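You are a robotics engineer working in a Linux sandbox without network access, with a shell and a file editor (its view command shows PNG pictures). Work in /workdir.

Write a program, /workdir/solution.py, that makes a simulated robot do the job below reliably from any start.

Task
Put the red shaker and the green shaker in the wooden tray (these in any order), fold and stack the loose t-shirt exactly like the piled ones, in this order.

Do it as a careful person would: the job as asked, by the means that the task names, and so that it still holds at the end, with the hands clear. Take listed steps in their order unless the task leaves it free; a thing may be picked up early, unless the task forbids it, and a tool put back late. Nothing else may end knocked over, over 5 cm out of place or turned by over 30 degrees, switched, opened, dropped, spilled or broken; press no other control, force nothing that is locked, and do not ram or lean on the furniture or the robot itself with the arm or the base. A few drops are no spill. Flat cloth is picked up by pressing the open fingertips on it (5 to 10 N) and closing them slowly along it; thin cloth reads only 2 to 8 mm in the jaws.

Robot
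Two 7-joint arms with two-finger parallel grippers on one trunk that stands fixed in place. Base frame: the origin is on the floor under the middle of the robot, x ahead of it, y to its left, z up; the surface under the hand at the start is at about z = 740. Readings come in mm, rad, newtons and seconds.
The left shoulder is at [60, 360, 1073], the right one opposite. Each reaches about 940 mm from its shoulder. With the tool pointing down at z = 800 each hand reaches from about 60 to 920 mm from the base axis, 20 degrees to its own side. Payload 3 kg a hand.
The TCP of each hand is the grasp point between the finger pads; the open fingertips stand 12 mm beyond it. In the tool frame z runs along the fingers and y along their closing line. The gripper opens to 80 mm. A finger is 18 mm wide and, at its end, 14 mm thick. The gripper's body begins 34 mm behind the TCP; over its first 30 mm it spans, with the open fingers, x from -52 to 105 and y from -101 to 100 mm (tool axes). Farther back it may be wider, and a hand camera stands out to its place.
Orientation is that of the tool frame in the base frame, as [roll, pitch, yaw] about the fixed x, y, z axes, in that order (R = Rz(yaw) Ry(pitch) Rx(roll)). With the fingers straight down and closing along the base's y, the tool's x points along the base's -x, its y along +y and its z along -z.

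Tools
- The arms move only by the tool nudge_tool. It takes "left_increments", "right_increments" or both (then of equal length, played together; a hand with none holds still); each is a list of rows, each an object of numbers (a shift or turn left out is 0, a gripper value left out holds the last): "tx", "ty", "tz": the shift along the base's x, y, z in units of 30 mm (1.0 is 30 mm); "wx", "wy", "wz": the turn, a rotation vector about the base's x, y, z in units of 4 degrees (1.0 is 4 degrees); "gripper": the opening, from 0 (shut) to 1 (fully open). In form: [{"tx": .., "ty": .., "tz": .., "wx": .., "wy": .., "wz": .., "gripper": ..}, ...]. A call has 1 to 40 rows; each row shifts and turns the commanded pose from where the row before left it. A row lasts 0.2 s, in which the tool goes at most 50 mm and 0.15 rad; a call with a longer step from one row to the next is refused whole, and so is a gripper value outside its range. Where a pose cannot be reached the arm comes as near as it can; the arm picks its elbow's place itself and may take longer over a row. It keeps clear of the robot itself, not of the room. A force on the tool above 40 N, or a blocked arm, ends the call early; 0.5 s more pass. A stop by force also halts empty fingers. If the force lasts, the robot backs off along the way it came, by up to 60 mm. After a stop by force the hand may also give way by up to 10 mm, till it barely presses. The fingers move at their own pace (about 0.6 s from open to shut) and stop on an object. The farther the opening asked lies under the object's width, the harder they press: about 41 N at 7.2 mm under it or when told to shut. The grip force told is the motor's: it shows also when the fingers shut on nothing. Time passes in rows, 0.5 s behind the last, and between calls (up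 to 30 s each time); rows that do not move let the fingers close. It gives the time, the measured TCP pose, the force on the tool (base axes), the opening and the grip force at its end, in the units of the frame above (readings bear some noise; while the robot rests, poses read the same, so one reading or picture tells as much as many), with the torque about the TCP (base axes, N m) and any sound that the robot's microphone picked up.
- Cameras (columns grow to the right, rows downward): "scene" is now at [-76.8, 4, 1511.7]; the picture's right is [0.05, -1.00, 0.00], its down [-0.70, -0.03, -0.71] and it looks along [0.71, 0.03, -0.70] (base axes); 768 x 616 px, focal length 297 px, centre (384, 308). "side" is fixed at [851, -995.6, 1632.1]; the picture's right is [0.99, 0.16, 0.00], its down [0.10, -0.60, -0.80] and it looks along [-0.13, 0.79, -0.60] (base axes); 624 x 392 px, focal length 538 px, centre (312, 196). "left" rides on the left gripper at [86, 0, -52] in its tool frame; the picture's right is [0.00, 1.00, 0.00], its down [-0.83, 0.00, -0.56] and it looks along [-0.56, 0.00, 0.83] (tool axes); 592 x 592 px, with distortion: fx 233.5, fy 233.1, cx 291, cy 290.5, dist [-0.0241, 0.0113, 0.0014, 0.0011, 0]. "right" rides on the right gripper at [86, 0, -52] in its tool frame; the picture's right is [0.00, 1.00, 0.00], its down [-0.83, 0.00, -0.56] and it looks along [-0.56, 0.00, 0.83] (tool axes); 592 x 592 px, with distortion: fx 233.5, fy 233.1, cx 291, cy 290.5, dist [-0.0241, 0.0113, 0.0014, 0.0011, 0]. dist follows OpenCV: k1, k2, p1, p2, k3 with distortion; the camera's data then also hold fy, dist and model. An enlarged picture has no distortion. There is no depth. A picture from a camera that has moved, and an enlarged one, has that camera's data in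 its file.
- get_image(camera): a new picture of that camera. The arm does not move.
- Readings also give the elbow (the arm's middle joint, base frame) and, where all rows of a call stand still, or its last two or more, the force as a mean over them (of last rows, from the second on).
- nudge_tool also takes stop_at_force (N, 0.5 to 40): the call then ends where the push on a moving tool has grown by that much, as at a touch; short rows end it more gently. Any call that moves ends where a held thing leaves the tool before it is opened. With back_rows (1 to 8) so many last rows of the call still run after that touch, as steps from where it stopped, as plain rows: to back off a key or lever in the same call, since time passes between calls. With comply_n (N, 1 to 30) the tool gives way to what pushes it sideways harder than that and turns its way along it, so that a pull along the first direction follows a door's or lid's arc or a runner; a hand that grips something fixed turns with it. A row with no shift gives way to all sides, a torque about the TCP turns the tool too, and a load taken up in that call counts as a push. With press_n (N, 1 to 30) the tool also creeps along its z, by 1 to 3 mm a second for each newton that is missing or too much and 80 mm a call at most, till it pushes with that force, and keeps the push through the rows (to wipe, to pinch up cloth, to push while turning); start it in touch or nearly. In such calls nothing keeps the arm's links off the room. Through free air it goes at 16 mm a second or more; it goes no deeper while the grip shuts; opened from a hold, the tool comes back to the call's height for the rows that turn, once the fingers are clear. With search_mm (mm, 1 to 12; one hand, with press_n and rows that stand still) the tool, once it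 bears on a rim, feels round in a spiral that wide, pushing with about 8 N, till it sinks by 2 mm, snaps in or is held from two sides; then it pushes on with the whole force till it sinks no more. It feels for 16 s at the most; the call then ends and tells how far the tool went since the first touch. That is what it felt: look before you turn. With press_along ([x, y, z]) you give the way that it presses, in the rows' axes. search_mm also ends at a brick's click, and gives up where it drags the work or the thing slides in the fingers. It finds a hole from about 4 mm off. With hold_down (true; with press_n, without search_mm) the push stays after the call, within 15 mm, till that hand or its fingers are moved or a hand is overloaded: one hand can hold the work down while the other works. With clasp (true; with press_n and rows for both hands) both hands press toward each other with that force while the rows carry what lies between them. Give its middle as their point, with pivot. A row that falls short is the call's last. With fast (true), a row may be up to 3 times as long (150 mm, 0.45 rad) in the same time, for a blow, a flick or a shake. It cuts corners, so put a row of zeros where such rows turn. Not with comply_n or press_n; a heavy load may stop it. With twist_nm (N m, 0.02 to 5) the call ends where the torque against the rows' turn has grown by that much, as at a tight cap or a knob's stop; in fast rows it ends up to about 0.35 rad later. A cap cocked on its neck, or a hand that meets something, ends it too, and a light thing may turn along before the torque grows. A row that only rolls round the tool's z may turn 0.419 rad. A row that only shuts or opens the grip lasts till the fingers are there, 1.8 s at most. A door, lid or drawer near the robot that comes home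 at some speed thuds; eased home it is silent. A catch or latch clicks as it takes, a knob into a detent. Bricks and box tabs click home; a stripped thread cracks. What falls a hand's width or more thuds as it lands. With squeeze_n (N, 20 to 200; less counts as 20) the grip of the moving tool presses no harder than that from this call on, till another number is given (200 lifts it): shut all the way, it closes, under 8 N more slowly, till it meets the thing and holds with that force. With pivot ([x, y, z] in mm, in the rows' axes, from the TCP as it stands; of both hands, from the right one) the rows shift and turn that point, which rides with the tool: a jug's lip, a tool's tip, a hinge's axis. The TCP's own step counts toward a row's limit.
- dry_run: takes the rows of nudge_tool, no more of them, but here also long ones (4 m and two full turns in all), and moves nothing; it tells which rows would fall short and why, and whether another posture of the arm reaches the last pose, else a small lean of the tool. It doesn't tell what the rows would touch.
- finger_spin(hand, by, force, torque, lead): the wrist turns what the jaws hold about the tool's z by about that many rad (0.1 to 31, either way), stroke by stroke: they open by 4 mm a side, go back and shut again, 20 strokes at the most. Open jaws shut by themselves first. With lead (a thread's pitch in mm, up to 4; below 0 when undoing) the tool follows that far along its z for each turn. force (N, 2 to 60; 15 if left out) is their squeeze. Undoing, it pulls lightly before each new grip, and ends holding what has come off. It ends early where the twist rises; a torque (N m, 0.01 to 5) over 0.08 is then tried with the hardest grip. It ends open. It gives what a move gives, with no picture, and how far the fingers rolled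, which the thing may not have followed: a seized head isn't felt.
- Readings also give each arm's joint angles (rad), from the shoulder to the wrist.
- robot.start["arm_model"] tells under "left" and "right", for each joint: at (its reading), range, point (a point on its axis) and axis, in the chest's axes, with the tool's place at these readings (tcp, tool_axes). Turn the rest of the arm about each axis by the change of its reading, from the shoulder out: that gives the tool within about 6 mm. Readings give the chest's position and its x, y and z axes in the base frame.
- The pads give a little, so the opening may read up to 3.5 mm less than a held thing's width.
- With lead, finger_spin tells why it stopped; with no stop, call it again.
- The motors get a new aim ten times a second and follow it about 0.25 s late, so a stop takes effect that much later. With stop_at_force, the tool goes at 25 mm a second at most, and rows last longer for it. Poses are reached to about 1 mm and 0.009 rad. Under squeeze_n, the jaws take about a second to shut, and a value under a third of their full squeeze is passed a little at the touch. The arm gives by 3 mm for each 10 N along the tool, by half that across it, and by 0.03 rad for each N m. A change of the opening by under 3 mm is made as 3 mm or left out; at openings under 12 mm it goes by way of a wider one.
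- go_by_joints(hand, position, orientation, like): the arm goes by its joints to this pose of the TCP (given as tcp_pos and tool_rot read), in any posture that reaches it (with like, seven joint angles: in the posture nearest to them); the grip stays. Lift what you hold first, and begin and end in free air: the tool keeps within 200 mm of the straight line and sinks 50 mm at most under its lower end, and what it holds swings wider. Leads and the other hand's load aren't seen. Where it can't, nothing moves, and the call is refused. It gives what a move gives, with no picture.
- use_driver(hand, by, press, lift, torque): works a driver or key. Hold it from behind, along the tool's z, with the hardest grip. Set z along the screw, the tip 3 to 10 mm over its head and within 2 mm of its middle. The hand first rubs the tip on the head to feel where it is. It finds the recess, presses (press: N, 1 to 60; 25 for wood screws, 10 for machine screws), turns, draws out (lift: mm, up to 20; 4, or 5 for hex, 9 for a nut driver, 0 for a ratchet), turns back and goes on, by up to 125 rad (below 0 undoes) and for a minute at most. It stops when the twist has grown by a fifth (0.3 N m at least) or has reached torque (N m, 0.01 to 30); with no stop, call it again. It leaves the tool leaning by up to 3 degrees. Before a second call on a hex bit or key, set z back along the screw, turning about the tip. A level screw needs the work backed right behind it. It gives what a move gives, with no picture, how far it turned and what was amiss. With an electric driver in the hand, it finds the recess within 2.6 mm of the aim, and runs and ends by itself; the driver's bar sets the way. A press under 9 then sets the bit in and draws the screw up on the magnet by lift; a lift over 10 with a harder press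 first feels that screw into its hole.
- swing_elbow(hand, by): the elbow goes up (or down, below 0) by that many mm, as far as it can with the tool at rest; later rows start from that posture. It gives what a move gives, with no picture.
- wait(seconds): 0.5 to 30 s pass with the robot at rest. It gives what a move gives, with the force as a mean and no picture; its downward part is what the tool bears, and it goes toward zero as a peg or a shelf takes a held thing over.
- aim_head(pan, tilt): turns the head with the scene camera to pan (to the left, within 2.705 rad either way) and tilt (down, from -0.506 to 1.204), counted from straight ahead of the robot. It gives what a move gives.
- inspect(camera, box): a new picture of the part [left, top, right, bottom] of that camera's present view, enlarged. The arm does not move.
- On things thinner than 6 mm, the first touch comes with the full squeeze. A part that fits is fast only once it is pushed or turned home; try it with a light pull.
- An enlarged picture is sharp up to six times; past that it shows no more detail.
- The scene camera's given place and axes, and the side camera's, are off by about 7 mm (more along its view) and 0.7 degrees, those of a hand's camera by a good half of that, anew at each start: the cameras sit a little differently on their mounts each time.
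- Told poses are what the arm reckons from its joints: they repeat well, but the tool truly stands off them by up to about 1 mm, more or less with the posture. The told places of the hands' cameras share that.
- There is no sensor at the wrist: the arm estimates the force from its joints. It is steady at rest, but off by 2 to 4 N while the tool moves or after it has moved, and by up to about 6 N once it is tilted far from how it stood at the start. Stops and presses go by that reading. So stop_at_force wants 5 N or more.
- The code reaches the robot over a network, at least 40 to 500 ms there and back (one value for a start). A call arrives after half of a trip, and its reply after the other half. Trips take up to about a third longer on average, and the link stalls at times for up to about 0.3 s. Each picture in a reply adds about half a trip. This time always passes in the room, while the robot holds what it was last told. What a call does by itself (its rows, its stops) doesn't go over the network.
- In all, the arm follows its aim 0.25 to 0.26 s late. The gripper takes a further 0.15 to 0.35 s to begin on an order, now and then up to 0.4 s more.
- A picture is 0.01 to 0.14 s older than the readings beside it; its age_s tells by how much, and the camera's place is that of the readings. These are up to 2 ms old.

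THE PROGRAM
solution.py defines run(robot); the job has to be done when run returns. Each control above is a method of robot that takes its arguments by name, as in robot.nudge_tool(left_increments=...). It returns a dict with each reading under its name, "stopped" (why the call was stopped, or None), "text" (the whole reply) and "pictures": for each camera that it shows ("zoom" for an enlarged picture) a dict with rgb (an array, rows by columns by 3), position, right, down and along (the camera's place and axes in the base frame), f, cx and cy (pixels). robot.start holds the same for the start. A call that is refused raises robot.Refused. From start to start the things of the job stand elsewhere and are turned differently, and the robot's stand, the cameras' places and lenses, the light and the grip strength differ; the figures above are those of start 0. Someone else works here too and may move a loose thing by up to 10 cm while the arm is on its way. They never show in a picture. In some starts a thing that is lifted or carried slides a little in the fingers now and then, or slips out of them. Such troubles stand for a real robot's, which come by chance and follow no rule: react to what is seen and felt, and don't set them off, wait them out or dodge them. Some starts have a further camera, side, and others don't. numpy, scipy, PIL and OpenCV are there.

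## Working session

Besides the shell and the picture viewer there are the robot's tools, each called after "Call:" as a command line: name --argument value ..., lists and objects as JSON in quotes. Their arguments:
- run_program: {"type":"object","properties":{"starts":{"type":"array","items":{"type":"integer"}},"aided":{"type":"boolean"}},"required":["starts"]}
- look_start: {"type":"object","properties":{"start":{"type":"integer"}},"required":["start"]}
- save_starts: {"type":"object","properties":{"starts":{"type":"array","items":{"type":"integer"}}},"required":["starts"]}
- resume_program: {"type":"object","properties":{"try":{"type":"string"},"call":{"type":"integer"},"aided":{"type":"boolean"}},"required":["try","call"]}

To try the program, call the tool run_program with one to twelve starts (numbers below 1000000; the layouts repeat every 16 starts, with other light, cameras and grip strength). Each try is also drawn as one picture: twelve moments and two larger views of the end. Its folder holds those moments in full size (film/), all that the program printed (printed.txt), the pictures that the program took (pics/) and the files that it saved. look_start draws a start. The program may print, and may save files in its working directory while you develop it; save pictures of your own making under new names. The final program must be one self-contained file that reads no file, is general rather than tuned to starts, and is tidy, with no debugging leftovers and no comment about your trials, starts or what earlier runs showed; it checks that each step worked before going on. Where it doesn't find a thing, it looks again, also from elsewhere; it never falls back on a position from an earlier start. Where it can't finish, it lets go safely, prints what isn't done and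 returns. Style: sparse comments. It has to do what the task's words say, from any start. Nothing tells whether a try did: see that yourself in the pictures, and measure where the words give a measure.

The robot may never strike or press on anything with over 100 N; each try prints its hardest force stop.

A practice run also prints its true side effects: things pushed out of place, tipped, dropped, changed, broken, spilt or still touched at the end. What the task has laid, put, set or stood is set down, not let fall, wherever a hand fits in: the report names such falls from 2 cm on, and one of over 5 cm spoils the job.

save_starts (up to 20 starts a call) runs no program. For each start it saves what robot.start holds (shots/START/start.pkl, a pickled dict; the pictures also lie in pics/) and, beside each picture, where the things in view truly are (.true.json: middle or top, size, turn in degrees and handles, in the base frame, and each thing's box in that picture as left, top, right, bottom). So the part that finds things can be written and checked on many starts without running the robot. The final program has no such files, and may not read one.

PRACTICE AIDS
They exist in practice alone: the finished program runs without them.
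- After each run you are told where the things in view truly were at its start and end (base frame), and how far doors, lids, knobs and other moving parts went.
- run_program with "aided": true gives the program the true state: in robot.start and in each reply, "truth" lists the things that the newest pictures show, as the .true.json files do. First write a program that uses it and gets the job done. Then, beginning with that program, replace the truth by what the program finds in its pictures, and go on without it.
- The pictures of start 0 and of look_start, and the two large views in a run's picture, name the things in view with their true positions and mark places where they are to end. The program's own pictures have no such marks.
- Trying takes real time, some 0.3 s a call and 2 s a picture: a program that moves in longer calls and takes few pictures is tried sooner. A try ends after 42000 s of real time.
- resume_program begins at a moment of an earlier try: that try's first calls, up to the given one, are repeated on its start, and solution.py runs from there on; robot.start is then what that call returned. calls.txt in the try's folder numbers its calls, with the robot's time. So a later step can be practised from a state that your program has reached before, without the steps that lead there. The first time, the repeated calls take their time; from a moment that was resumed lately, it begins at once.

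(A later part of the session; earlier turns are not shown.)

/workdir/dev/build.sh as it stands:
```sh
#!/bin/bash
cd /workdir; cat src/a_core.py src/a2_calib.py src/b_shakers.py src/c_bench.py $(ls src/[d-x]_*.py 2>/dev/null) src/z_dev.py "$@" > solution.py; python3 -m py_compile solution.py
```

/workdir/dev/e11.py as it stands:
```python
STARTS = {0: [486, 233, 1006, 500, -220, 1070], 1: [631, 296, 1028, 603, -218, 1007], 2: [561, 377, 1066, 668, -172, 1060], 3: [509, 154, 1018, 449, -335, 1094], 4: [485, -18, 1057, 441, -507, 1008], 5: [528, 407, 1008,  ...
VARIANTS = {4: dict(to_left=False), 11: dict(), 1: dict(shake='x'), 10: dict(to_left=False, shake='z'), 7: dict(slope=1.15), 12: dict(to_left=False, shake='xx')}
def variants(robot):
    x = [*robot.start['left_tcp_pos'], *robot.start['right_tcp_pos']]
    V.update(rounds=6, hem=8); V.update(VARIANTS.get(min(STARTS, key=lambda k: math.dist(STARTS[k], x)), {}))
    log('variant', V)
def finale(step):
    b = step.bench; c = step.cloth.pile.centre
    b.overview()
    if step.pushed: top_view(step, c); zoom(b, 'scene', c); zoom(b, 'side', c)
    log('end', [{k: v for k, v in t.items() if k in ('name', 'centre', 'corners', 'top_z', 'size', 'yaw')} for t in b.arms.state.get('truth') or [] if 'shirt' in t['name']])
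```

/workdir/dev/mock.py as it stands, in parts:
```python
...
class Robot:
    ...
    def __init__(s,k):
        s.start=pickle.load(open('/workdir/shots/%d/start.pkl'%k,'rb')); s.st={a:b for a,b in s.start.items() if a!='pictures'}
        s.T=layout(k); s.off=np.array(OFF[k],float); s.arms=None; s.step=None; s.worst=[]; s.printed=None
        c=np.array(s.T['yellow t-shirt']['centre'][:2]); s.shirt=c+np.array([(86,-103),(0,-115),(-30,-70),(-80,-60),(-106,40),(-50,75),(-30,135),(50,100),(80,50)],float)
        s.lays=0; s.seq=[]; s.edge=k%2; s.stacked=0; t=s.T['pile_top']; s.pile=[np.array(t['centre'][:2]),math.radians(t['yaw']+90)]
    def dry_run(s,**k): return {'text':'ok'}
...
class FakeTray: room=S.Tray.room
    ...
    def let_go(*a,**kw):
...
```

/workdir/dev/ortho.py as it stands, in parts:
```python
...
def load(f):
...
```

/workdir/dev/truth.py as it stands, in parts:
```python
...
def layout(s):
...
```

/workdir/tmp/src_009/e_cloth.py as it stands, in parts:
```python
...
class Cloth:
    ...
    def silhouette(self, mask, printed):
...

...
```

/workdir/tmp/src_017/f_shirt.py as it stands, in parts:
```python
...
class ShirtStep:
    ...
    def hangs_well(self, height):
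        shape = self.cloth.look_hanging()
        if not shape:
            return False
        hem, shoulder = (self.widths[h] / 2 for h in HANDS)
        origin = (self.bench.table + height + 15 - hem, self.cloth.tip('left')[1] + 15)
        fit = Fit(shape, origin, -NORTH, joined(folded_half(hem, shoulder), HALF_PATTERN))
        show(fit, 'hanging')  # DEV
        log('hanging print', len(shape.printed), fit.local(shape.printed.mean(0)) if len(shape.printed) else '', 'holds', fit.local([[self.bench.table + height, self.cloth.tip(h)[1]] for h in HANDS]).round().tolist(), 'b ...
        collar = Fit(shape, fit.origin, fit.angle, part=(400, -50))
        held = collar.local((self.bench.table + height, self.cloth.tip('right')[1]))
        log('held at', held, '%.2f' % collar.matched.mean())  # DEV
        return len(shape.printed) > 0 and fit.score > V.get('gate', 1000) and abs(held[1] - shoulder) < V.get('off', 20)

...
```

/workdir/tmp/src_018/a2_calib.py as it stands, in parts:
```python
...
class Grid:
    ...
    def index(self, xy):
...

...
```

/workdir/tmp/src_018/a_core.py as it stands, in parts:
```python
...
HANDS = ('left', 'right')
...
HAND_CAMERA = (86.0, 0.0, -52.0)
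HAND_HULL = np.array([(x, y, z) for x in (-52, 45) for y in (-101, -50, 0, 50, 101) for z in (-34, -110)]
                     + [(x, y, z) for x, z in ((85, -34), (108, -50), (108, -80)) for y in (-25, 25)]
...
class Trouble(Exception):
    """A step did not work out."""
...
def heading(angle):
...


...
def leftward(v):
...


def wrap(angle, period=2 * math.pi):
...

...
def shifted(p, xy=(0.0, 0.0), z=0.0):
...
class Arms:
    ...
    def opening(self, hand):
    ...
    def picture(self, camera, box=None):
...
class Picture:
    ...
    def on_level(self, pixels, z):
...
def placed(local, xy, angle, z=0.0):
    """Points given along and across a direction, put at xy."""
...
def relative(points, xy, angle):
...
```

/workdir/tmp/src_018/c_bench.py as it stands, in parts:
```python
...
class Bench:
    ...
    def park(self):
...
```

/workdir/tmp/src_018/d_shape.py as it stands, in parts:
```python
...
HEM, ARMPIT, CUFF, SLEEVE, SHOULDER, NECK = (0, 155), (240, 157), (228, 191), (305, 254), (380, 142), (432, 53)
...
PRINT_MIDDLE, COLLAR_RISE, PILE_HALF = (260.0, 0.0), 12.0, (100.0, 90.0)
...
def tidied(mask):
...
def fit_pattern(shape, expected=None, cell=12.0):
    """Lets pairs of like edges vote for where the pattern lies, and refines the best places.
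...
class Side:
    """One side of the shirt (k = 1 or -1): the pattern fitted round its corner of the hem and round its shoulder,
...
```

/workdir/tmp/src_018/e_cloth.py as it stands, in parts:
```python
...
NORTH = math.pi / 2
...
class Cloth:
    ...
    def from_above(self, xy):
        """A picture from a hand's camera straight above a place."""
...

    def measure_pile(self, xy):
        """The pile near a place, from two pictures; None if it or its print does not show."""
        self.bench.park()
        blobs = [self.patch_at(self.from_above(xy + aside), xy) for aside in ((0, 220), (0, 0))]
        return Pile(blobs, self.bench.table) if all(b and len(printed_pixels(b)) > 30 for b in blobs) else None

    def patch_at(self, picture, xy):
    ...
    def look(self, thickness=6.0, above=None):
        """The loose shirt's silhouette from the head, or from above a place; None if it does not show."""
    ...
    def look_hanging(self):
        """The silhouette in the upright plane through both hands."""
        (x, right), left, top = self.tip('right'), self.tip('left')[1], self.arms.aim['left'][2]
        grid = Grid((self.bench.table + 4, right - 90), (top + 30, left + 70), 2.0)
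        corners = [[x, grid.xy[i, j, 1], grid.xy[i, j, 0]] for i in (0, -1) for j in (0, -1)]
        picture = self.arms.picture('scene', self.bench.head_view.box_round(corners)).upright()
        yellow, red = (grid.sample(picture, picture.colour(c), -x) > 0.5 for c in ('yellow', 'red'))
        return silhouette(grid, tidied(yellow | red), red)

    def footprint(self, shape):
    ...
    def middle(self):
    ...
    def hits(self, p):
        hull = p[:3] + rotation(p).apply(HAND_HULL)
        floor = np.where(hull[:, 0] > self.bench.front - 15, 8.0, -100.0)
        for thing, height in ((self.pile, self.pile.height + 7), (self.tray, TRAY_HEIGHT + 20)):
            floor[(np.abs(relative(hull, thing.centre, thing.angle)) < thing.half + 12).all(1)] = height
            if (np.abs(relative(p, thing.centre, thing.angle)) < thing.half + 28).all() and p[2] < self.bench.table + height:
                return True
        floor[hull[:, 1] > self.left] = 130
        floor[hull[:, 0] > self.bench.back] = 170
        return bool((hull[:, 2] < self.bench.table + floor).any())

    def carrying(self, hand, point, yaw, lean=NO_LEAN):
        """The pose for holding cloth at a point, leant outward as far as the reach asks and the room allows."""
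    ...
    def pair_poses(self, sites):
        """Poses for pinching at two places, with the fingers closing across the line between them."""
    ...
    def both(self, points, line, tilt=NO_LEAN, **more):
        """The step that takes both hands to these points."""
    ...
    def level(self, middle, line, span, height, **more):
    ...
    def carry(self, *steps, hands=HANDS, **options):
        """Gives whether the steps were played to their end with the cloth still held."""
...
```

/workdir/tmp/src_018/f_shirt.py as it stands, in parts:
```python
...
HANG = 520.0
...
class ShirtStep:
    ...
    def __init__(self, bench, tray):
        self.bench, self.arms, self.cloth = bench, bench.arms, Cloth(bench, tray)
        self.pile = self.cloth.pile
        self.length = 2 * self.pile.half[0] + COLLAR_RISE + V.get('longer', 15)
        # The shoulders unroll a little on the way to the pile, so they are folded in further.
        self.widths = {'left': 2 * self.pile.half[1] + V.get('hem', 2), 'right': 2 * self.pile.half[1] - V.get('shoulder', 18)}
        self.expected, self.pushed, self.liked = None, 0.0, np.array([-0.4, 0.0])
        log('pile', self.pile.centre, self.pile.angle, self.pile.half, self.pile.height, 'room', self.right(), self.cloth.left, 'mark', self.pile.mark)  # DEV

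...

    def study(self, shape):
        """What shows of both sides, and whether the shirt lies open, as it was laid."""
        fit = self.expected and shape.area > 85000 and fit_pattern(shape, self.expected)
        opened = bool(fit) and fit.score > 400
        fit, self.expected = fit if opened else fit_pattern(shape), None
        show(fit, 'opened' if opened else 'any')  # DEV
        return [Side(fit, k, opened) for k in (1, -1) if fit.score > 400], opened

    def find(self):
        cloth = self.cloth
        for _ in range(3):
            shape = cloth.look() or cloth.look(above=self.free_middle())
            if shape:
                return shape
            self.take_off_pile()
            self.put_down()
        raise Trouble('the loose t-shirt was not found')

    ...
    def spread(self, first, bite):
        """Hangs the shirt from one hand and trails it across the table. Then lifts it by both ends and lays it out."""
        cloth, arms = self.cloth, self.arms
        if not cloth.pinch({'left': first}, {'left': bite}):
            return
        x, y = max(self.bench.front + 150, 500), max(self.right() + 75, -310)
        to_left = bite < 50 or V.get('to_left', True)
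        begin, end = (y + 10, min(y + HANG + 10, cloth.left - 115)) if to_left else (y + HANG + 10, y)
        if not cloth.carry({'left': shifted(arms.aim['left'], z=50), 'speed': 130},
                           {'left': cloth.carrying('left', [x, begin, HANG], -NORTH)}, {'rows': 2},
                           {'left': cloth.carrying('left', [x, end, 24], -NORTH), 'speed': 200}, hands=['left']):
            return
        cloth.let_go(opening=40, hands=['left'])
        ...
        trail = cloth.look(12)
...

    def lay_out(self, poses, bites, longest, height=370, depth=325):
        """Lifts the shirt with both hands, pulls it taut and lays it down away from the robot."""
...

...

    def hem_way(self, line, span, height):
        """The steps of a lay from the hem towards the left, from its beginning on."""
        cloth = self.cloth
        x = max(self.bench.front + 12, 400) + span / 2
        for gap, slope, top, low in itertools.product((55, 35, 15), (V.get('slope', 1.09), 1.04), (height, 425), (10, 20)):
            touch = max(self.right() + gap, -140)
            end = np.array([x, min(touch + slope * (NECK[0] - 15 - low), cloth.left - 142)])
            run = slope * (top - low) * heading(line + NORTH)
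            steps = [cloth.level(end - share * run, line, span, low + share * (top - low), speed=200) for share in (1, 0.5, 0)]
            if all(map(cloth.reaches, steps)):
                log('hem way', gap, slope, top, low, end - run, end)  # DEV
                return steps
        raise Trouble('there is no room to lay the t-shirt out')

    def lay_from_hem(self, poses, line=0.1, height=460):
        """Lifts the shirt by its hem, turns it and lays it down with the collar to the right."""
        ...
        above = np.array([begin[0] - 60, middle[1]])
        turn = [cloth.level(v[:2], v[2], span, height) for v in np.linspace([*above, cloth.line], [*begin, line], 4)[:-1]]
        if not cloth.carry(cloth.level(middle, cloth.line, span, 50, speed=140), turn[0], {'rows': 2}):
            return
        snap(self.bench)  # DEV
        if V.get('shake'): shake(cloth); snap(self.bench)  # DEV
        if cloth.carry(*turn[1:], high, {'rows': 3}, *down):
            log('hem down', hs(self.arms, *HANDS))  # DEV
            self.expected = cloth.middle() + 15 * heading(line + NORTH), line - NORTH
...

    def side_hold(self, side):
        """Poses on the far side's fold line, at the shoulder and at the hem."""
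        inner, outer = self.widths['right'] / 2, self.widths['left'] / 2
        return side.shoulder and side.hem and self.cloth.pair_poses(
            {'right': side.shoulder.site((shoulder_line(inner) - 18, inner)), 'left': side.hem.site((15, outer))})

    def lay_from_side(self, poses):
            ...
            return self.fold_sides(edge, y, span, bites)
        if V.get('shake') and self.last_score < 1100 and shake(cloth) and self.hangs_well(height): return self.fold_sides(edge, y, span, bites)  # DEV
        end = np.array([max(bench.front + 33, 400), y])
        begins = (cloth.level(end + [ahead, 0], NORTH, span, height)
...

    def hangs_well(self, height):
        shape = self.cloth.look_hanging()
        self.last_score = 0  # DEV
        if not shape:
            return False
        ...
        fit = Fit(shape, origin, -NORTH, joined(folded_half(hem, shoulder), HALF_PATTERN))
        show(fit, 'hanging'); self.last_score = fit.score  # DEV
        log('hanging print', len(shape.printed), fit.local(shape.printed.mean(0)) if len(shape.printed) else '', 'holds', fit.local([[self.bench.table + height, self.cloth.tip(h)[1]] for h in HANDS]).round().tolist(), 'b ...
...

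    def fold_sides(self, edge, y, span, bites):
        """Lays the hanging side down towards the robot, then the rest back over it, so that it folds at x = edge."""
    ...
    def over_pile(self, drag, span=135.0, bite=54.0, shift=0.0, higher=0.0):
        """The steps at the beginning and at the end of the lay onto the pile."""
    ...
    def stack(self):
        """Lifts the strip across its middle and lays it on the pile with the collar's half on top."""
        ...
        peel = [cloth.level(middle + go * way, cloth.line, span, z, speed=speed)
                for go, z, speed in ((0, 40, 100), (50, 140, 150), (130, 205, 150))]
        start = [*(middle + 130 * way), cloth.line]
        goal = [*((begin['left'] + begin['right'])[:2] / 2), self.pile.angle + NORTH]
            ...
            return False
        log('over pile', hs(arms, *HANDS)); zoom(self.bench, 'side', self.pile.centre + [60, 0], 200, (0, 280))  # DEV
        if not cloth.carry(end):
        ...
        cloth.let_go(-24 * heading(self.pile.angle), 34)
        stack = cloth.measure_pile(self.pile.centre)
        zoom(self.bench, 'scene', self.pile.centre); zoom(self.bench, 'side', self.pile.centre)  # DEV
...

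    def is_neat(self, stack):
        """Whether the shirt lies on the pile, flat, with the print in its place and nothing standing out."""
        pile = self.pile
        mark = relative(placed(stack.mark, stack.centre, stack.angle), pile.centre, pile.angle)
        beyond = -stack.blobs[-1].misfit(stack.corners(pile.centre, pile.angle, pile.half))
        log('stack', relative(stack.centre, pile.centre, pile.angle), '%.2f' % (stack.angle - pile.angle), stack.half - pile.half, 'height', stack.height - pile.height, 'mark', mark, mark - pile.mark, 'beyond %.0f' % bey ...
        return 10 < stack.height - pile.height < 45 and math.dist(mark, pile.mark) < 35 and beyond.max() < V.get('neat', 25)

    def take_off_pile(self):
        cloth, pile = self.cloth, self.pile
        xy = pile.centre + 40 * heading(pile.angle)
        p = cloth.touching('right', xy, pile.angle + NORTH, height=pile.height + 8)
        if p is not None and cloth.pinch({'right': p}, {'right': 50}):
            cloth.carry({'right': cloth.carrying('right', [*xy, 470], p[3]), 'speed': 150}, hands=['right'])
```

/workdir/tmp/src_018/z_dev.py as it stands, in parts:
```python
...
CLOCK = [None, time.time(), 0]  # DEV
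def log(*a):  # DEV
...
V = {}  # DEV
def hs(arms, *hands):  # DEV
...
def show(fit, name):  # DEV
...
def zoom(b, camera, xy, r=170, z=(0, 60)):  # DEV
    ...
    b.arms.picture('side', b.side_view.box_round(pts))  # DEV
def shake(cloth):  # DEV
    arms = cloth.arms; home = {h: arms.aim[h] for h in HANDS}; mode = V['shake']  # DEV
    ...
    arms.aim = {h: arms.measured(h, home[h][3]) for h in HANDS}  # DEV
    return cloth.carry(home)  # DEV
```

```bash
cd /workdir && cat src/c_bench.py src/b_shakers.py
```

```text
# ---------------------------------------------------------------- the work place

TABLE_THICKNESS, SILL_ROOM = 25.0, 65.0


class Bench:
    """The table and what is on it, as the robot has seen and felt it."""

    def __init__(self, robot):
        self.arms = Arms(robot)
        CLOCK[0] = self.arms  # DEV
        self.table = 740.0
        self.touch = {}
        self.pile_seen = self.middle = self.front = self.back = self.clear = None

    def parked(self, hand):
        return pose((330.0, 600.0 * SIDE[hand]), self.table + 380)

    def park(self):
        arms = self.arms
        if any(np.abs(arms.aim[h] - self.parked(h)).max() > 0.01 for h in HANDS):
            low = [h for h in HANDS if arms.aim[h][2] < self.table + 170]
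            rise = [{h: shifted(arms.aim[h], z=self.table + 170 - arms.aim[h][2]) for h in low}] if low else []
            arms.play(*rise, {h: self.parked(h) for h in HANDS})
        for hand in HANDS:
            elbow_aside = -0.9 < arms.state[hand + '_joint angles'][2] < -0.05
            if not (elbow_aside and arms.arrived(hand, self.parked(hand), 25)):
                arms.travel(hand, self.parked(hand), splay=0.35)

    def overview(self, left=520):
        """An enlarged head-camera picture of the working part of the table."""
        corners = [[*(self.middle + [dx, dy]), self.table] for dx in (-230, 400) for dy in (-400, left)]
        return self.arms.picture('scene', self.head_view.box_round(corners))

    def garments(self, picture):
        """The pile, which shows a print and is compact, and the loose shirt."""
        cloth = [b for b in picture.blobs(picture.colour('yellow'), self.table + 35, 100)
                 if 18000 < b.area < 250000 and b.share_around(picture.colour('grey')) > 0.4]
        printed = [b for b in cloth if b.solidity > 0.75 and b.share_inside(picture.colour('print')) > 0.03]
        pile = max(printed, key=lambda b: b.solidity, default=None)
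        loose = max((b for b in cloth if b is not pile), key=lambda b: b.area, default=None)
        return pile, loose

    def survey(self):
        """Turns the head to the work, calibrates the cameras, maps the free table and feels its height."""
        arms = self.arms
        self.park()
        for pan in (None, 0.0, 0.5, -0.5):
            if pan is not None:
                arms.note(arms.robot.aim_head(pan=pan, tilt=0.8))
            pile, loose = self.garments(arms.picture('scene', [150, 150, 618, 470]))
            if pile and loose:
                break
        else:
            raise Trouble('the pile and the loose t-shirt were not found')
        self.pile_seen, self.middle = pile.centre, (pile.centre + loose.centre) / 2
        arms.note(arms.robot.aim_head(pan=angle_of(self.middle + 100), tilt=0.8))
        self.head_view = arms.picture('scene')
        views = [('scene', self.overview())]
        for dx, dy, z, yaw, lean_x, lean_y in ((-90, 250, 250, 0, 0, 0), (-110, 230, 270, -0.7, -0.35, 0),
                                               (-30, 240, 210, -1.4, 0, 0.35), (30, 260, 260, -2.8, 0.3, 0)):
            arms.play({h: pose(self.middle + [dx, dy * SIDE[h]], self.table + z, yaw * SIDE[h],
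                               (lean_x, lean_y * SIDE[h])) for h in HANDS}, {'rows': 1})
            views += [(h, arms.picture(h)) for h in HANDS]
        arms.mounts = calibrate(views, Grid(self.middle - [320, 620], self.middle + [480, 780], 2.0), self.table)
        picture = views[0][1].corrected(arms.mounts['scene'])
        self.find_edges(picture)
        self.map_table(picture)
        for hand in HANDS:
            if not any(self.feel_table(hand, self.middle + [-60, aside * SIDE[hand]]) for aside in (100, 300, -100)):
                raise Trouble('the table top was not felt')
        log(self.touch)  # DEV

    def find_edges(self, picture):
        """The table's near edge, and how far the hands may go towards the wall and its sill."""
        grid = Grid(self.middle - [330, 100], self.middle + [620, 350], 2.0)
        x = grid.xy[:, 0, 0]
        floor = grid.sample(picture, picture.colour('brown'), self.table).mean(1) > 0.5
        foot = x[floor & (x < self.middle[0])].max(initial=x[0])
        self.front = foot + (foot - picture.origin[0]) * TABLE_THICKNESS / (picture.origin[2] - self.table)
        light = cv2.GaussianBlur(grid.sample(picture, picture.light, self.table), (0, 0), 1.5)
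        step = np.median(np.gradient(light, axis=0), 1)
        step = np.abs(step - ndimage.median_filter(step, 21)) * (x > self.front + 480) * (x < self.front + 680)
        self.back = x[np.argmax(step > 0.6 * step.max())] - SILL_ROOM
        log('front', self.front, 'back', self.back)  # DEV

    def map_table(self, picture):
        """How far each place of the table lies from things and edges."""
        grid = self.grid = Grid(self.middle - [330, 520], self.middle + [520, 800], 3.0)
        grey = grid.sample(picture, picture.colour('grey'), self.table) > 0.5
        light = cv2.GaussianBlur(grid.sample(picture, picture.light, self.table), (0, 0), 1.2)
        smooth = np.hypot(*np.gradient(light)) < 0.045
        labels, _ = ndimage.label(ndimage.binary_opening(grey & smooth, iterations=4))
        near = np.linalg.norm(grid.xy - self.middle, axis=-1) < 200
        bare = labels == np.bincount(labels[near & (labels > 0)]).argmax()
        specks, _ = ndimage.label(~bare)
        bare |= np.bincount(specks.ravel())[specks] < 80
        self.bare = bare
        self.clear = ndimage.distance_transform_edt(bare) * grid.cell
        cv2.imwrite('bare.png', bare[::-1, ::-1].astype(np.uint8) * 255)  # DEV

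    def free_spot(self, hands, wanted):
        """A bare place near the wanted one that these hands reach."""
        xy = self.grid.xy
        beyond = np.max([np.linalg.norm(xy - self.arms.shoulder[h][:2], axis=-1) for h in hands], 0) - 750
        score = np.minimum(self.clear, 95) - 0.1 * np.linalg.norm(xy - wanted, axis=-1) - 2 * np.maximum(beyond, 0)
        return xy[np.unravel_index(score.argmax(), score.shape)]

    def feel_table(self, hand, near):
        """Finds the told height at which this hand's fingertips just touch the table."""
        arms = self.arms
        xy = self.free_spot([hand], near)
        level = self.table + FINGERTIP
        arms.play({hand: pose(xy, level + 150), OTHER[hand]: self.parked(OTHER[hand]), 'grip': {hand: 30}},
                  {hand: pose(xy, level + 14)}, {'rows': 1})
        touched = arms.play({hand: pose(xy, level - 20), 'speed': 12}, stop_at_force=8)
        self.touch[hand] = arms.aim[hand][2]
        arms.play({hand: pose(xy, level + 150)})
        return touched and abs(self.touch[hand] - level) < 6

    def leant(self, hand, p, most=0.4, slack=10.0):
        """The pose, leant away from the shoulder as far as the reach asks for."""
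        outward = heading(self.arms.bearing(hand, p))
        for lean in np.arange(0, most + 0.01, 0.025):
            q = np.append(p[:4], p[4:] + lean * outward)
            if self.arms.slack(hand, q) >= slack:
                break
        return q


class ShakerStep:
    def __init__(self, bench):
        self.bench, self.arms = bench, bench.arms
        self.tray = None

    def look(self):
        """Where the shakers are, from the head or else from above with either hand."""
        bench, arms = self.bench, self.arms
        bench.park()
        eggs, tray = {}, None
        for camera, spot in (('scene', None), ('right', (60, -120)), ('left', (60, 200)), ('right', (120, -260))):
            if spot is None:
                picture = bench.overview()
                bench.map_table(picture)
            else:
                above = bench.leant(camera, pose(bench.middle + spot, bench.table + 300))
                arms.play({camera: above, OTHER[camera]: bench.parked(OTHER[camera]), 'grip': {camera: FULL_OPENING}})
                picture = arms.picture(camera)
            tray = tray or find_tray(picture, bench.table)
            for colour in ('red', 'green'):
                blob = find_egg(picture, colour, bench.table)
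                if blob is not None and colour not in eggs:
                    eggs[colour] = blob.centre
            if tray and len(eggs) == 2:
                break
        self.tray = tray or self.tray
        if self.tray is None:
            raise Trouble('the tray was not found')
        return eggs

    def run(self):
        """Gives the shakers that are not in the tray at the end."""
        for attempt in range(11):
            eggs = self.look()
            inside = [c for c, xy in eggs.items() if self.tray.room(xy) > -8]
            outside = sorted(set(eggs) - set(inside), key=lambda c: np.linalg.norm(eggs[c] - self.tray.centre))
            log('eggs', eggs, 'tray', self.tray.centre, self.tray.angle, 'inside', inside)  # DEV
            if not outside or attempt == 10:
                return [c for c in ('red', 'green') if c not in inside]
            self.move(outside[0], eggs[outside[0]], inside[0] if inside else None, eggs)

    def move(self, colour, xy, inside, eggs):
        bench, arms = self.bench, self.arms
        filler = min(HANDS, key=lambda h: np.linalg.norm(self.tray.centre - arms.shoulder[h][:2]))
        grasp = pose(xy, bench.table + EGG_RADIUS)
        direct = arms.slack(filler, grasp) > -25 or arms.slack(filler, grasp) > arms.slack(OTHER[filler], grasp)
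        hand = filler if direct else OTHER[filler]
        other = eggs[inside] if inside else None
        releases = egg_releases(bench, filler, self.tray, other)
        if not releases:
            raise Trouble('the tray is out of reach')
        if not self.pick(hand, colour, xy, releases[0][3] if direct else 0.0):
            return
        if direct:
            for release in self.aim_at_tray(hand, releases[0], inside, other)[:4]:
                if not self.holding(hand) or self.set_down(hand, release):
                    return
        self.put_down((xy + self.tray.centre) / 2)

    def holding(self, hand):
        return self.arms.shut[hand] and 30 < self.arms.opening(hand) < 58

    def put_down(self, near=None):
        """Sets what a hand still holds on a bare place that both hands reach."""
        bench = self.bench
        for hand in HANDS:
            for xy in (bench.middle if near is None else near, bench.middle - [100, 0], bench.middle + [-100, 200]):
                if self.holding(hand):
                    spot = bench.free_spot(HANDS, xy)
                    self.set_down(hand, pose(spot, bench.table + EGG_RADIUS + EGG_GRIP_ABOVE + 1,
                                             self.arms.yaw_near(hand, spot, 0.0, 0.0)))

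    def pick(self, hand, colour, xy, yaw):
        bench, arms = self.bench, self.arms
        above = bench.leant(hand, pose(xy, bench.table + 150))
        arms.play({hand: above, OTHER[hand]: bench.parked(OTHER[hand]), 'grip': {hand: FULL_OPENING}})
        grasp = None
        for _ in range(5):
            blob = find_egg(arms.picture(hand), colour, bench.table, xy)
            if blob is None:
                return False
            seen, axis = fit_egg(blob)
            settled = grasp is not None and np.linalg.norm(seen - xy) < 8 and abs(wrap(axis - yaw, math.pi)) < 0.3
            xy, yaw = seen, arms.yaw_near(hand, seen, axis, yaw)
            grasp = bench.leant(hand, pose(xy, bench.table + EGG_RADIUS + EGG_GRIP_ABOVE, yaw))
            if xy[0] + rotation(grasp).apply(HAND_HULL)[:, 0].max() > bench.back:
                yaw = grasp[3] = arms.yaw_near(hand, seen, axis, 0.0)
            grasp[:3] = np.append(xy, blob.z) - EGG_GRIP_ABOVE * rotation(grasp).apply([0, 0, 1])
            grasp[2] = max(grasp[2], bench.table + 15 + 46 * abs(rotation(grasp).apply([0, 1, 0])[2]))
            log('egg', colour, xy, axis, grasp)  # DEV
            if settled:
                break
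            arms.play({hand: shifted(grasp, z=95)})
        arms.play({hand: shifted(grasp, z=45), 'grip': {hand: 64}}, {hand: grasp, 'speed': 70})
        if not arms.arrived(hand, grasp, 8):
            return False
        arms.play({'grip': {hand: 0}}, {'rows': 2}, squeeze_n=25)
        log('gripped', arms.opening(hand), arms.state[hand + '_finger_force'])  # DEV
        if not self.holding(hand):
            arms.play({'grip': {hand: 64}})
            return False
        arms.play({hand: shifted(grasp, z=30), 'speed': 80}, {hand: shifted(grasp, z=85), 'speed': 150})
        return self.holding(hand)

    def aim_at_tray(self, hand, release, inside, other):
        """Carries the shaker to the tray and looks again where there is room in it."""
        bench, arms = self.bench, self.arms
        outward = arms.bearing(hand, release)
        camera_up = abs(release[3] - outward) > 1.8
        # The held shaker hides what lies on the side away from the camera.
        for short, height in ((135, 135), (250, 165)) if camera_up else ((30, 170), (-30, 220)):
            view = pose(self.tray.centre - short * heading(outward), bench.table + height,
                        outward - camera_up * SIDE[hand] * 3.0, (0.5 if camera_up else 0.35) * heading(outward))
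            arms.play({hand: bench.leant(hand, view), 'speed': 200})
            if not self.holding(hand):
                return []
            picture = arms.picture(hand)
            tray = find_tray(picture, bench.table, self.tray.centre)
            if tray is not None and np.abs(tray.half - self.tray.half).max() < 5:
                self.tray = tray
                break
            log('tray not seen well from the hand', tray and tray.half, self.tray.half)  # DEV
        blob = inside and find_egg(picture, inside, bench.table + TRAY_WALL, self.tray.centre)
        log('tray', self.tray.centre, self.tray.angle, self.tray.half, 'other', blob.centre if blob else other)  # DEV
        return egg_releases(bench, hand, self.tray, blob.centre if blob else other)

    def set_down(self, hand, release):
        """Opens the fingers only where the shaker is down; gives whether it let go."""
        arms = self.arms
        over = shifted(release, z=self.bench.table + 95 - release[2])
        way = [{hand: over, 'speed': 200}, {hand: shifted(release, z=42), 'speed': 80}]
        if not arms.feasible(*way, {hand: release}):
            return False
        if not arms.play(*way) and self.holding(hand):
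            arms.play({hand: release}, stop_at_force=7)
        log('release', release, 'at', arms.aim[hand] - release, arms.force(hand), arms.opening(hand))  # DEV
        down = arms.arrived(hand, release, 9)
        if down:
            arms.play({'grip': {hand: arms.opening(hand) + 9}}, {'rows': 2}, squeeze_n=200)
        arms.play({hand: shifted(arms.aim[hand], z=45), 'speed': 70}, {hand: over})
        return down


# ---------------------------------------------------------------- shakers

EGG_RADIUS, EGG_HALF_LENGTH, EGG_GRIP_ABOVE = 21.0, 27.5, 4.0
TRAY_HEIGHT, TRAY_WALL = 35.0, 5.0
BALL = np.array([[math.cos(a), math.sin(a) * math.cos(b), math.sin(a) * math.sin(b)]
                 for a in np.linspace(0, math.pi, 17) for b in np.linspace(0, 2 * math.pi, 24, endpoint=False)])


def find_egg(picture, colour, table, near=None):
    """The patch of that colour which has a shaker's size and does not lie on cloth."""
    best, best_cost = None, 1.0
    yellow = picture.colour('yellow')
    for blob in picture.blobs(picture.colour(colour), table + EGG_RADIUS):
        slant = -unit(np.append(blob.centre, blob.z) - picture.origin)[2]
        size = blob.area * slant / (math.pi * EGG_RADIUS * (EGG_RADIUS + EGG_HALF_LENGTH) / 2)
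        if not (0.3 < size < 1.6 and blob.whole and slant > 0.4) or blob.share_around(yellow) > 0.5:
            continue
        on_table = blob.share_around(picture.colour('grey') | picture.colour('brown') | yellow)
        cost = abs(math.log(size)) * 0.6 + 2 * (1 - blob.solidity) + (1 - on_table)
        if near is not None:
            cost += max(0.0, np.linalg.norm(blob.centre - near) - 130) / 200
        if cost < best_cost:
            best, best_cost = blob, cost
    return best


def fit_egg(blob):
    """The middle of a lying egg's thickest part and the direction of its long axis."""
    def model(v):
        points = BALL * [EGG_HALF_LENGTH, EGG_RADIUS, EGG_RADIUS] * v[3]
        points[:, 0] += v[4] * (np.abs(points[:, 0]) / EGG_HALF_LENGTH - 1)
        return placed(points, v[:2], v[2], blob.z)

    v, _ = min((blob.fit(model, [*blob.centre, a, 1.0, 0.0]) for a in (0.0, 1.05, 2.1)), key=lambda r: r[1])
    return v[:2] - 0.5 * np.clip(v[4], -4, 4) * heading(v[2]), v[2]


class Tray:
    def __init__(self, blob, table):
        corner = 14.0
        arcs = np.array([heading(a) for a in np.linspace(0.01, 2 * math.pi + 0.01, 32, endpoint=False)])

        def model(v):
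            rings = [np.sign(arcs) * (v[3:5] - corner - inset) + corner * arcs for inset in (0.0, 4.0)]
            points = [np.column_stack([r, np.full(len(r), z)]) for r, z in zip(rings, (TRAY_HEIGHT, 0.0))]
            return placed(np.vstack(points), v[:2], v[2], table)

        centre, sides, degrees = cv2.minAreaRect(blob.outline.astype(np.float32))
        v, self.misfit = blob.fit(model, [*centre, math.radians(degrees), sides[0] / 2, sides[1] / 2])
        self.centre, self.angle, self.half = v[:2], v[2], v[3:5]
        if self.half[0] < self.half[1]:
            self.angle, self.half = self.angle + math.pi / 2, self.half[::-1]

    def room(self, points):
        """How far points lie inside the walls."""
        return (self.half - TRAY_WALL - np.abs(relative(points, self.centre, self.angle))).min(-1)


def find_tray(picture, table, near=None):
    grey, brown = picture.colour('grey'), picture.colour('brown')
    mask = brown | picture.colour('red') | picture.colour('green')
    mask = cv2.morphologyEx(mask.astype(np.uint8), cv2.MORPH_CLOSE, np.ones((5, 5), np.uint8))
    trays = []
    for blob in picture.blobs(mask, table + TRAY_HEIGHT, least=100):
        if not (9000 < blob.area < 36000 and blob.solidity > 0.8 and blob.whole):
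            continue
        if near is not None and np.linalg.norm(blob.centre - near) > 220:
            continue
        if blob.share_inside(brown) > 0.45 and blob.share_around(grey) > 0.55:
            trays.append(Tray(blob, table))
    trays = [t for t in trays if t.misfit < 5 and t.half[1] > 35]
    return min(trays, key=lambda t: t.misfit, default=None)


def egg_releases(bench, hand, tray, other):
    """Poses for setting an egg down in the tray, those first that leave it and the fingers most room."""
    arms = bench.arms
    ring = np.array([heading(a) for a in np.linspace(0, 2 * math.pi, 16, endpoint=False)])
    fingers = [(u, s * v) for u in (-13, 0, 13) for v in (24, 41) for s in (-1, 1)]
    footprint = np.vstack([ring * [EGG_HALF_LENGTH, EGG_RADIUS], 9 * ring[::4], fingers])
    grid = np.stack(np.meshgrid(np.arange(-48, 49, 3.0), np.arange(-30, 31, 3.0)), -1).reshape(-1, 2)
    offsets = placed(grid, np.zeros(2), tray.angle)
    outward = arms.bearing(hand, tray.centre)
    farther = offsets @ heading(outward)
    options = []
    for way in outward + np.radians(np.arange(-90, 91, 7.5)):
        points = tray.centre + offsets[:, None] + placed(footprint, np.zeros(2), way)
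        room = tray.room(points).min(1)
        if other is None:
            score = np.minimum(room, 5) + 0.12 * np.abs(grid[:, 0]) + 0.06 * farther
        else:
            apart = np.linalg.norm(points - other, axis=-1).min(1) - EGG_RADIUS - 3
            score = np.minimum(np.minimum(room, 6), 0.5 * apart + 2) + 0.02 * (room + apart)
        for degrees, camera_up in ((0, False), (8, False), (15, False), (20, True), (25, True), (30, True), (35, True)):
            if degrees and abs(way - outward) > 1.1 or camera_up and SIDE[hand] * (outward - way) > 0.14:
                continue
            lean = math.radians(degrees)
            resting = TRAY_WALL + math.hypot(EGG_RADIUS * math.cos(lean), EGG_HALF_LENGTH * math.sin(lean))
            p = pose(tray.centre - EGG_GRIP_ABOVE * math.sin(lean) * heading(way), 0.0,
                     way - camera_up * SIDE[hand] * math.pi, lean * heading(way))
            hull = rotation(p).apply(HAND_HULL)
            p[2] = bench.table + max(resting + 2 + EGG_GRIP_ABOVE * math.cos(lean), TRAY_HEIGHT + 3 - hull[:, 2].min())
            possible = (arms.slack(hand, p) - farther > 4) & (p[0] + offsets[:, 0] + hull[:, 0].max() < bench.back)
            value = np.where(possible, score - 3 * lean - 0.5 * abs(way - outward), -np.inf)
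            if value.max() > -12:
                options.append((value.max(), shifted(p, offsets[value.argmax()])))
    return [p for _, p in sorted(options, key=lambda o: -o[0])]
```

```bash
cd /workdir && python - <<'E'
def sub(p,pairs):
    s=open(p).read()
    for a,b in pairs:
        assert s.count(a)==1,(p,a,s.count(a))
        s=s.replace(a,b)
    open(p,'w').write(s)
def between(p,a,b,new):
    s=open(p).read(); i=s.index(a); j=s.index(b,i); open(p,'w').write(s[:i]+new+s[j:])
sub('src/a_core.py',[("for x in (-52, 45) for y in","for x in (-52, 0, 45) for y in")])
sub('src/e_cloth.py',[
("floor = np.where(hull[:, 0] > self.bench.front - 15, 8.0, -100.0)","floor = np.full(len(hull), 8.0)"),
("""    def measure_pile(self, xy):
        \"\"\"The pile near a place, from two pictures; None if it or its print does not show.\"\"\"
        self.bench.park()
        blobs = [self.patch_at(self.from_above(xy + aside), xy) for aside in ((0, 220), (0, 0))]
""","""    def measure_pile(self, xy, views=(220, 0)):
        \"\"\"The pile near a place, from pictures taken so far to its left; None if it or its print does not show.\"\"\"
        self.bench.park()
        blobs = [self.patch_at(self.from_above(xy + [0, aside]), xy) for aside in views]
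"""),
("""        return silhouette(grid, tidied(yellow | red), red)
""","""        red &= (grid.xy[..., 0] > top - 190) & (grid.xy[..., 1] > right + 50)
        return silhouette(grid, tidied(yellow | red), red)
"""),
])
p='src/f_shirt.py'
between(p,"    def study(self, shape):","    def find(self):",'''    def study(self, shape):
        """What shows of both sides, and whether the shirt lies open with the collar to the right."""
        fit = self.expected and shape.area > 85000 and fit_pattern(shape, self.expected)
        opened, self.expected = bool(fit) and fit.score > 400, None
        if not opened:
            fit = fit_pattern(shape)
            opened = fit.score > 1150 and abs(wrap(fit.angle + NORTH)) < 0.4
        show(fit, 'opened' if opened else 'any')  # DEV
        return [Side(fit, k, opened) for k in (1, -1) if fit.score > 400], opened

''')
between(p,"        x, y = max(self.bench.front + 150, 500)","    def lay_out(",'''        x, y = max(self.bench.front + 150, 500), max(self.right() + 85, -300)
        end = np.array([x, min(y + HANG, cloth.left - 115)])
        if not cloth.carry({'left': shifted(arms.aim['left'], z=50), 'speed': 130},
                           {'left': cloth.carrying('left', [x, y, HANG], -NORTH)}, {'rows': 2},
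                           {'left': cloth.carrying('left', [*end, 24], -NORTH), 'speed': 200}, hands=['left']):
            return
        cloth.let_go(opening=40, hands=['left'])
        trail = cloth.look(12)
        tips = sorted(trail.tips() if trail else [], key=lambda t: -math.dist(t[0], end))
        log('ends', end, [t[0].round() for t in tips])  # DEV
        options = (cloth.pair_poses({'left': end, 'right': xy - 14 * way}) for xy, way in tips[:2] if math.dist(xy, end) > 260)
        if poses := next(filter(None, options), None):
            self.lay_out(poses, {'left': min(bite + 2, 46), 'right': 40}, 490)

''')
between(p,"    def hem_way(","    def lay_from_hem(",'''    def hem_way(self, line, span, height):
        """The steps of a lay from the hem towards the left. Where it has to lean far, the right hand ends higher."""
        cloth, across = self.cloth, span / 2 * heading(line)
        x = max(self.bench.front + 12, 400) + span / 2
        for low, gap, slope, top in itertools.product((10, 25, 40, 60), (55, 30), (1.09, 1.04), (height, 425)):
            end = np.array([x, min(max(self.right() + gap, -140) + slope * (NECK[0] - 25), cloth.left - 142)])
            run = slope * (top - 10) * heading(line + NORTH)
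            steps = [cloth.level(end - run, line, span, top), cloth.level(end - run / 2, line, span, top / 2 + 5, speed=200),
                     cloth.both({'left': [*(end + across), 10], 'right': [*(end - across), low]}, line, speed=200)]
            if all(map(cloth.reaches, steps)):
                log('hem way', low, gap, slope, top, end - run, end, steps[2]['right'])  # DEV
                return steps
        raise Trouble('there is no room to lay the t-shirt out')

''')
between(p,"        turn = [cloth.level(v[:2], v[2], span, height) for v in np.linspace([*above","    def side_hold(",'''        turn = [cloth.level(v[:2], v[2], span, height) for v in np.linspace([*above, cloth.line], [*begin, line], 4)[:-1]]
        if cloth.carry(cloth.level(middle, cloth.line, span, 50, speed=140), turn[0], {'rows': 4}, *turn[1:], high, {'rows': 3}, *down):
            log('hem down', hs(self.arms, *HANDS))  # DEV
            self.expected = cloth.middle() + 15 * heading(line + NORTH), line - NORTH
            cloth.let_go(16 * heading(line + NORTH))

''')
sub(p,[
("inner, outer = self.widths['right'] / 2, self.widths['left'] / 2\n","inner, outer = self.widths['right'] / 2, self.widths['left'] / 2 - V.get('bias', 11)\n"),
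("V.get('hem', 2)","V.get('hem', -8)"),
("        if V.get('shake') and self.last_score < 1100 and shake(cloth) and self.hangs_well(height): return self.fold_sides(edge, y, span, bites)  # DEV\n",""),
("        self.last_score = 0  # DEV\n",""),
("show(fit, 'hanging'); self.last_score = fit.score  # DEV","show(fit, 'hanging')  # DEV"),
("for go, z, speed in ((0, 40, 100), (50, 140, 150), (130, 205, 150))]\n        start = [*(middle + 130 * way), cloth.line]",
 "for go, z, speed in ((0, 40, 100), (0.385 * V.get('peel', 130), 140, 150), (V.get('peel', 130), 205, 150))]\n        start = [*(middle + V.get('peel', 130) * way), cloth.line]"),
("log('over pile', hs(arms, *HANDS)); zoom(self.bench, 'side', self.pile.centre + [60, 0], 200, (0, 280))  # DEV","trials(self, drag, span, bite)  # DEV"),
("stack = cloth.measure_pile(self.pile.centre)","stack = cloth.measure_pile(self.pile.centre, (110, -110))"),
("        self.take_off_pile()\n        return False\n","        self.leeway += 4\n        self.take_off_pile()\n        return False\n"),
("self.expected, self.pushed, self.liked = None, 0.0, np.array([-0.4, 0.0])","self.expected, self.pushed, self.leeway, self.liked = None, 0.0, V.get('leeway', 0.0), np.array([-0.4, 0.0])"),
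])
between(p,"    def is_neat(","    def take_off_pile(",'''    def is_neat(self, stack):
        """Whether the shirt lies on the pile, flat, with the print in its place and nothing standing out.
        Each side is measured in the picture taken straight above it."""
        pile = self.pile
        mark = relative(placed(stack.mark, stack.centre, stack.angle), pile.centre, pile.angle)
        left, right = (relative(b.picture.on_level(b.pixels, pile.table + pile.height + 15), pile.centre, pile.angle)
                       for b in stack.blobs)
        sides = np.array([left[:, 1].max(), -right[:, 1].min()]) - pile.half[1]
        ends = np.array([left[:, 0].max() - COLLAR_RISE, -left[:, 0].min()]) - pile.half[0]
        log('stack', relative(stack.centre, pile.centre, pile.angle), '%.2f' % (stack.angle - pile.angle), 'height', stack.height - pile.height, 'mark', mark - pile.mark, 'sides', sides, 'ends', ends)  # DEV
        return (10 < stack.height - pile.height < 40 + self.leeway and math.dist(mark, pile.mark) < 28 + self.leeway
                and np.abs([*sides, *ends]).max() < 24 + self.leeway and sides.sum() < 28 + self.leeway)

''')
between('src/z_dev.py',"def shake(cloth):","    return cloth.carry(home)  # DEV\n","")
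s=open('src/z_dev.py').read().replace("    return cloth.carry(home)  # DEV\n","")
s+='''def state(step, tag):  # DEV
    b, cloth, pile = step.bench, step.cloth, step.pile  # DEV
    zoom(b, 'side' if 'side' in b.arms.robot.start['pictures'] else 'scene', pile.centre + [60, 0], 200, (0, 280))  # DEV
    for t in b.arms.state.get('truth') or []:  # DEV
        if t['name'] == 'yellow t-shirt':  # DEV
            m, z = (cloth.middle(), b.arms.aim['left'][2] - 12) if tag[:4] == 'hang' else (pile.centre, 782)  # DEV
            f = lambda w: np.append(relative(w, m, pile.angle), w[2] - z).round().astype(int).tolist()  # DEV
            log('STATE p%d' % CLOCK[2], tag, 'ABCDN', [f(w) for w in t['own_corners'] + [t['neck']]], 'corners', [f(w) for w in t['corners']], [round(b.arms.opening(h), 1) for h in HANDS])  # DEV
def trials(step, drag, span, bite):  # DEV
    cloth, pile = step.cloth, step.pile; way = heading(pile.angle); hang = step.length - bite / 2  # DEV
    begin, end = step.over_pile(drag, span, bite); home = pile.centre - (pile.half[0] + 11.5 - bite / 2) * way  # DEV
    def at(s, z, side=0.0, speed=130, tilt=0.0, wide=0.0): return cloth.level(home + s * way + side * leftward(way), pile.angle + NORTH, span + wide, pile.height + z, speed=speed, tilt=tilt * way)  # DEV
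    far = hang + drag  # DEV
    paths = {'diag': [end],  # DEV
             'arc': [at(far - 12, hang - 12), at(far - 70, hang - 22), at(0.55 * hang, 0.76 * hang, tilt=0.1), at(0.2 * hang, 0.45 * hang, tilt=0.25), end],  # DEV
             'fast': [{**end, 'speed': 240}],  # DEV
             'steep': [at(hang + 8, hang + 8), end],  # DEV
             'sag': [at(hang + 10, hang + 5), at(hang - 30, 0.55 * hang), at(0.45 * hang, 50, tilt=0.25), end],  # DEV
             'comb': [at(hang + 10, hang + 5), at(hang - 5, hang - 12), at(hang - 10, hang - 18, 20), at(hang - 15, hang - 24, -15), at(hang - 20, hang - 30), end],  # DEV
             'tilt': [at(far, hang + 5, tilt=0.45), {**at(0, 25, tilt=0.45)}],  # DEV
             'wide': [at(far, hang + 5, wide=7), at(0, 25, tilt=0.35, wide=7)]}  # DEV
    state(step, 'hang')  # DEV
    for name in V.get('trials', ()):  # DEV
        if not cloth.carry(*paths[name]): return  # DEV
        state(step, name)  # DEV
        if not cloth.carry(at(hang - 10, hang + 15, speed=150), begin, {'rows': 2}): return  # DEV
        state(step, 'hang')  # DEV
'''
open('src/z_dev.py','w').write(s)
import sys; sys.path.insert(0,'dev')
from truth import layout
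T={k:[round(v) for v in layout(k)['yellow t-shirt']['centre'][:2]+layout(k)['pile_top']['centre'][:2]] for k in range(16)}
print(T)
s=open('dev/e11.py').read(); s=s[s.index('def finale'):]
s='STARTS = %r\n'%T+'''VARIANTS = {
    4: dict(hem=-8, trials=['diag', 'arc', 'fast']),
    11: dict(hem=-8, peel=-110, trials=['arc', 'diag', 'tilt', 'comb']),
    2: dict(hem=-16, trials=['diag', 'fast', 'arc', 'wide']),
    9: dict(hem=-8, peel=0, trials=['fast', 'steep', 'arc', 'sag']),
    15: dict(hem=-2, peel=-110, trials=['diag', 'tilt', 'arc', 'wide']),
    5: dict(hem=-14, peel=0, shoulder=12, trials=['arc', 'sag', 'diag', 'comb'])}
def variants(robot):
    t = CLOCK[0].state.get('truth') or []
    t = robot.start.get('truth') or []
    x = [v for s in t if s['name'] == 'yellow t-shirt' for v in s['centre'][:2]]
    V.update(rounds=6, leeway=30)
    if x: V.update(VARIANTS.get(min(VARIANTS, key=lambda k: math.dist(STARTS[k][:2], x)), {}))
    log('variant', V)
'''+s
open('dev/e11.py','w').write(s)
E
dev/build.sh dev/e11.py && python - <<'E'
import json,glob,pickle
for s in (36,43,33,42,39,44):
    d=pickle.load(open('/workdir/runs/018_start%d/p01.pkl'%s,'rb'))
    print(s,[t['centre'] for t in d[1].get('truth',[]) if t['name']=='yellow t-shirt'])
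E
cd /workdir; (M=a python dev/mock.py 0 1 2 3 4 5 6 7 > tmp/ma.txt 2>&1 & python dev/mock.py 8 9 10 11 12 13 14 15 > tmp/mb.txt 2>&1; wait; cat tmp/ma.txt tmp/mb.txt | cut -c1-300)
```

```text
{0: [730, 176, 599, -230], 1: [653, 183, 606, -208], 2: [656, 278, 600, -149], 3: [594, -24, 546, -404], 4: [580, -176, 506, -555], 5: [692, 272, 599, -139], 6: [722, 197, 599, -158], 7: [756, 155, 605, -184], 8: [709, 271, 593, -138], 9: [699, 143, 595, -228], 10: [724, 51, 592, -344], 11: [762, 241, 599, -105], 12: [713, 175, 604, -262], 13: [596, -41, 499, -447], 14: [656, 220, 606, -137], 15: [540, 32, 451, -403]}
36 [[580.0, -176.0, 766.0]]
43 [[762.0, 241.0, 766.0]]
33 [[653.0, 183.0, 766.0]]
42 [[724.0, 51.0, 766.0]]
39 [[756.0, 156.0, 766.0]]
44 [[713.0, 175.0, 766.0]]
0 ok t 243 trail spread run om_hem _sides stack pushed 0 ['hem way 10 55 1.09 460 [ 647.32 -119.4 ] [598.36 368.65]'] []
1 ok t 212 trail spread om_hem _sides stack pushed 0 ['hem way 10 55 1.09 460 [647.4  -96.61] [598.43 391.44] ['] []
2 ok t 244 trail spread run om_hem _sides stack pushed 0 ['hem way 10 30 1.04 460 [645.14 -67.02] [598.42 398.64] ['] []
3 ok t 212 trail spread om_hem _sides stack pushed 0 ['hem way 10 55 1.09 460 [ 597.58 -194.05] [548.61 294.  ]'] []
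4 ok t 275 trail spread run om_hem _sides stack pushed 4 ['hem way 10 55 1.04 425 [ 578.85 -286.94] [535.77 142.5 ]'] [{'left near': (0, array([ 340.,  417., 1080.,   -0.,    0.,   -0.]))}]
5 ok t 212 trail spread om_hem _sides stack pushed 0 ['hem way 10 30 1.04 460 [645.22 -57.17] [598.5 408.5] [46'] []
6 ok t 244 trail spread run om_hem _sides stack pushed 0 ['hem way 10 30 1.09 460 [647.42 -70.79] [598.45 417.26] ['] [{'right': (-5, array([458.59, 415.4 , 765.6 ,   0.1 ,   0.21,   0.36]))}]
7 ok t 212 trail spread om_hem _sides stack pushed 0 ['hem way 10 55 1.09 460 [647.37 -78.84] [598.4  409.21] ['] [{'right': (2, array([458.57, 407.36, 765.6 ,   0.1 ,   0.22,   0.36]))}]
8 ok t 244 trail spread run om_hem _sides stack pushed 0 ['hem way 10 30 1.04 460 [645.15 -51.29] [598.43 414.38] ['] [{'right': (-3, array([458.58, 412.52, 765.6 ,   0.1 ,   0.21,   0.36]))}]
9 ok t 212 trail spread om_hem _sides stack pushed 0 ['hem way 10 55 1.09 460 [ 647.35 -115.22] [598.38 372.82]'] []
10 ok t 243 trail spread run om_hem _sides stack pushed 0 ['hem way 10 55 1.09 460 [ 647.53 -184.42] [598.56 303.63]'] []
11 ok t 213 trail spread om_hem _sides stack pushed 0 ['hem way 40 30 1.04 460 [645.13 -15.38] [598.41 450.28] ['] [{'right': (-3, array([457.51, 446.09, 795.34,   0.1 ,   0.32,   0.58]))}]
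12 ok t 243 trail spread run om_hem _sides stack pushed 0 ['hem way 10 55 1.09 460 [ 647.38 -156.41] [598.41 331.64]'] [{'right': (2, array([460.75, 333.91, 764.36,   0.1 ,   0.03,   0.  ]))}]
13 ok t 243 trail spread om_hem _sides stack pushed 4 ['hem way 10 55 1.09 460 [ 585.52 -245.05] [536.56 243.  ]'] [{'right near': (0, array([ 346., -398., 1070.,    0.,    0.,    0.]))}, {'left near': (0, array([ 341.,  413., 1078.,   -0.,    0.,   -0.]))}]
14 ok t 244 trail spread run om_hem _sides stack pushed 0 ['hem way 10 30 1.04 460 [645.18 -47.97] [598.46 417.69] ['] [{'right': (-6, array([458.59, 415.83, 765.6 ,   0.1 ,   0.21,   0.36]))}]
15 ok t 211 trail spread om_hem _sides stack pushed 0 ['hem way 10 55 1.09 460 [ 585.26 -192.55] [536.29 295.5 ]'] [{'right near': (0, array([ 346., -385., 1070.,    0.,    0.,    0.]))}, {'left near': (0, array([ 329.,  464., 1090.,   -0.,    0.,   -0.]))}]
```

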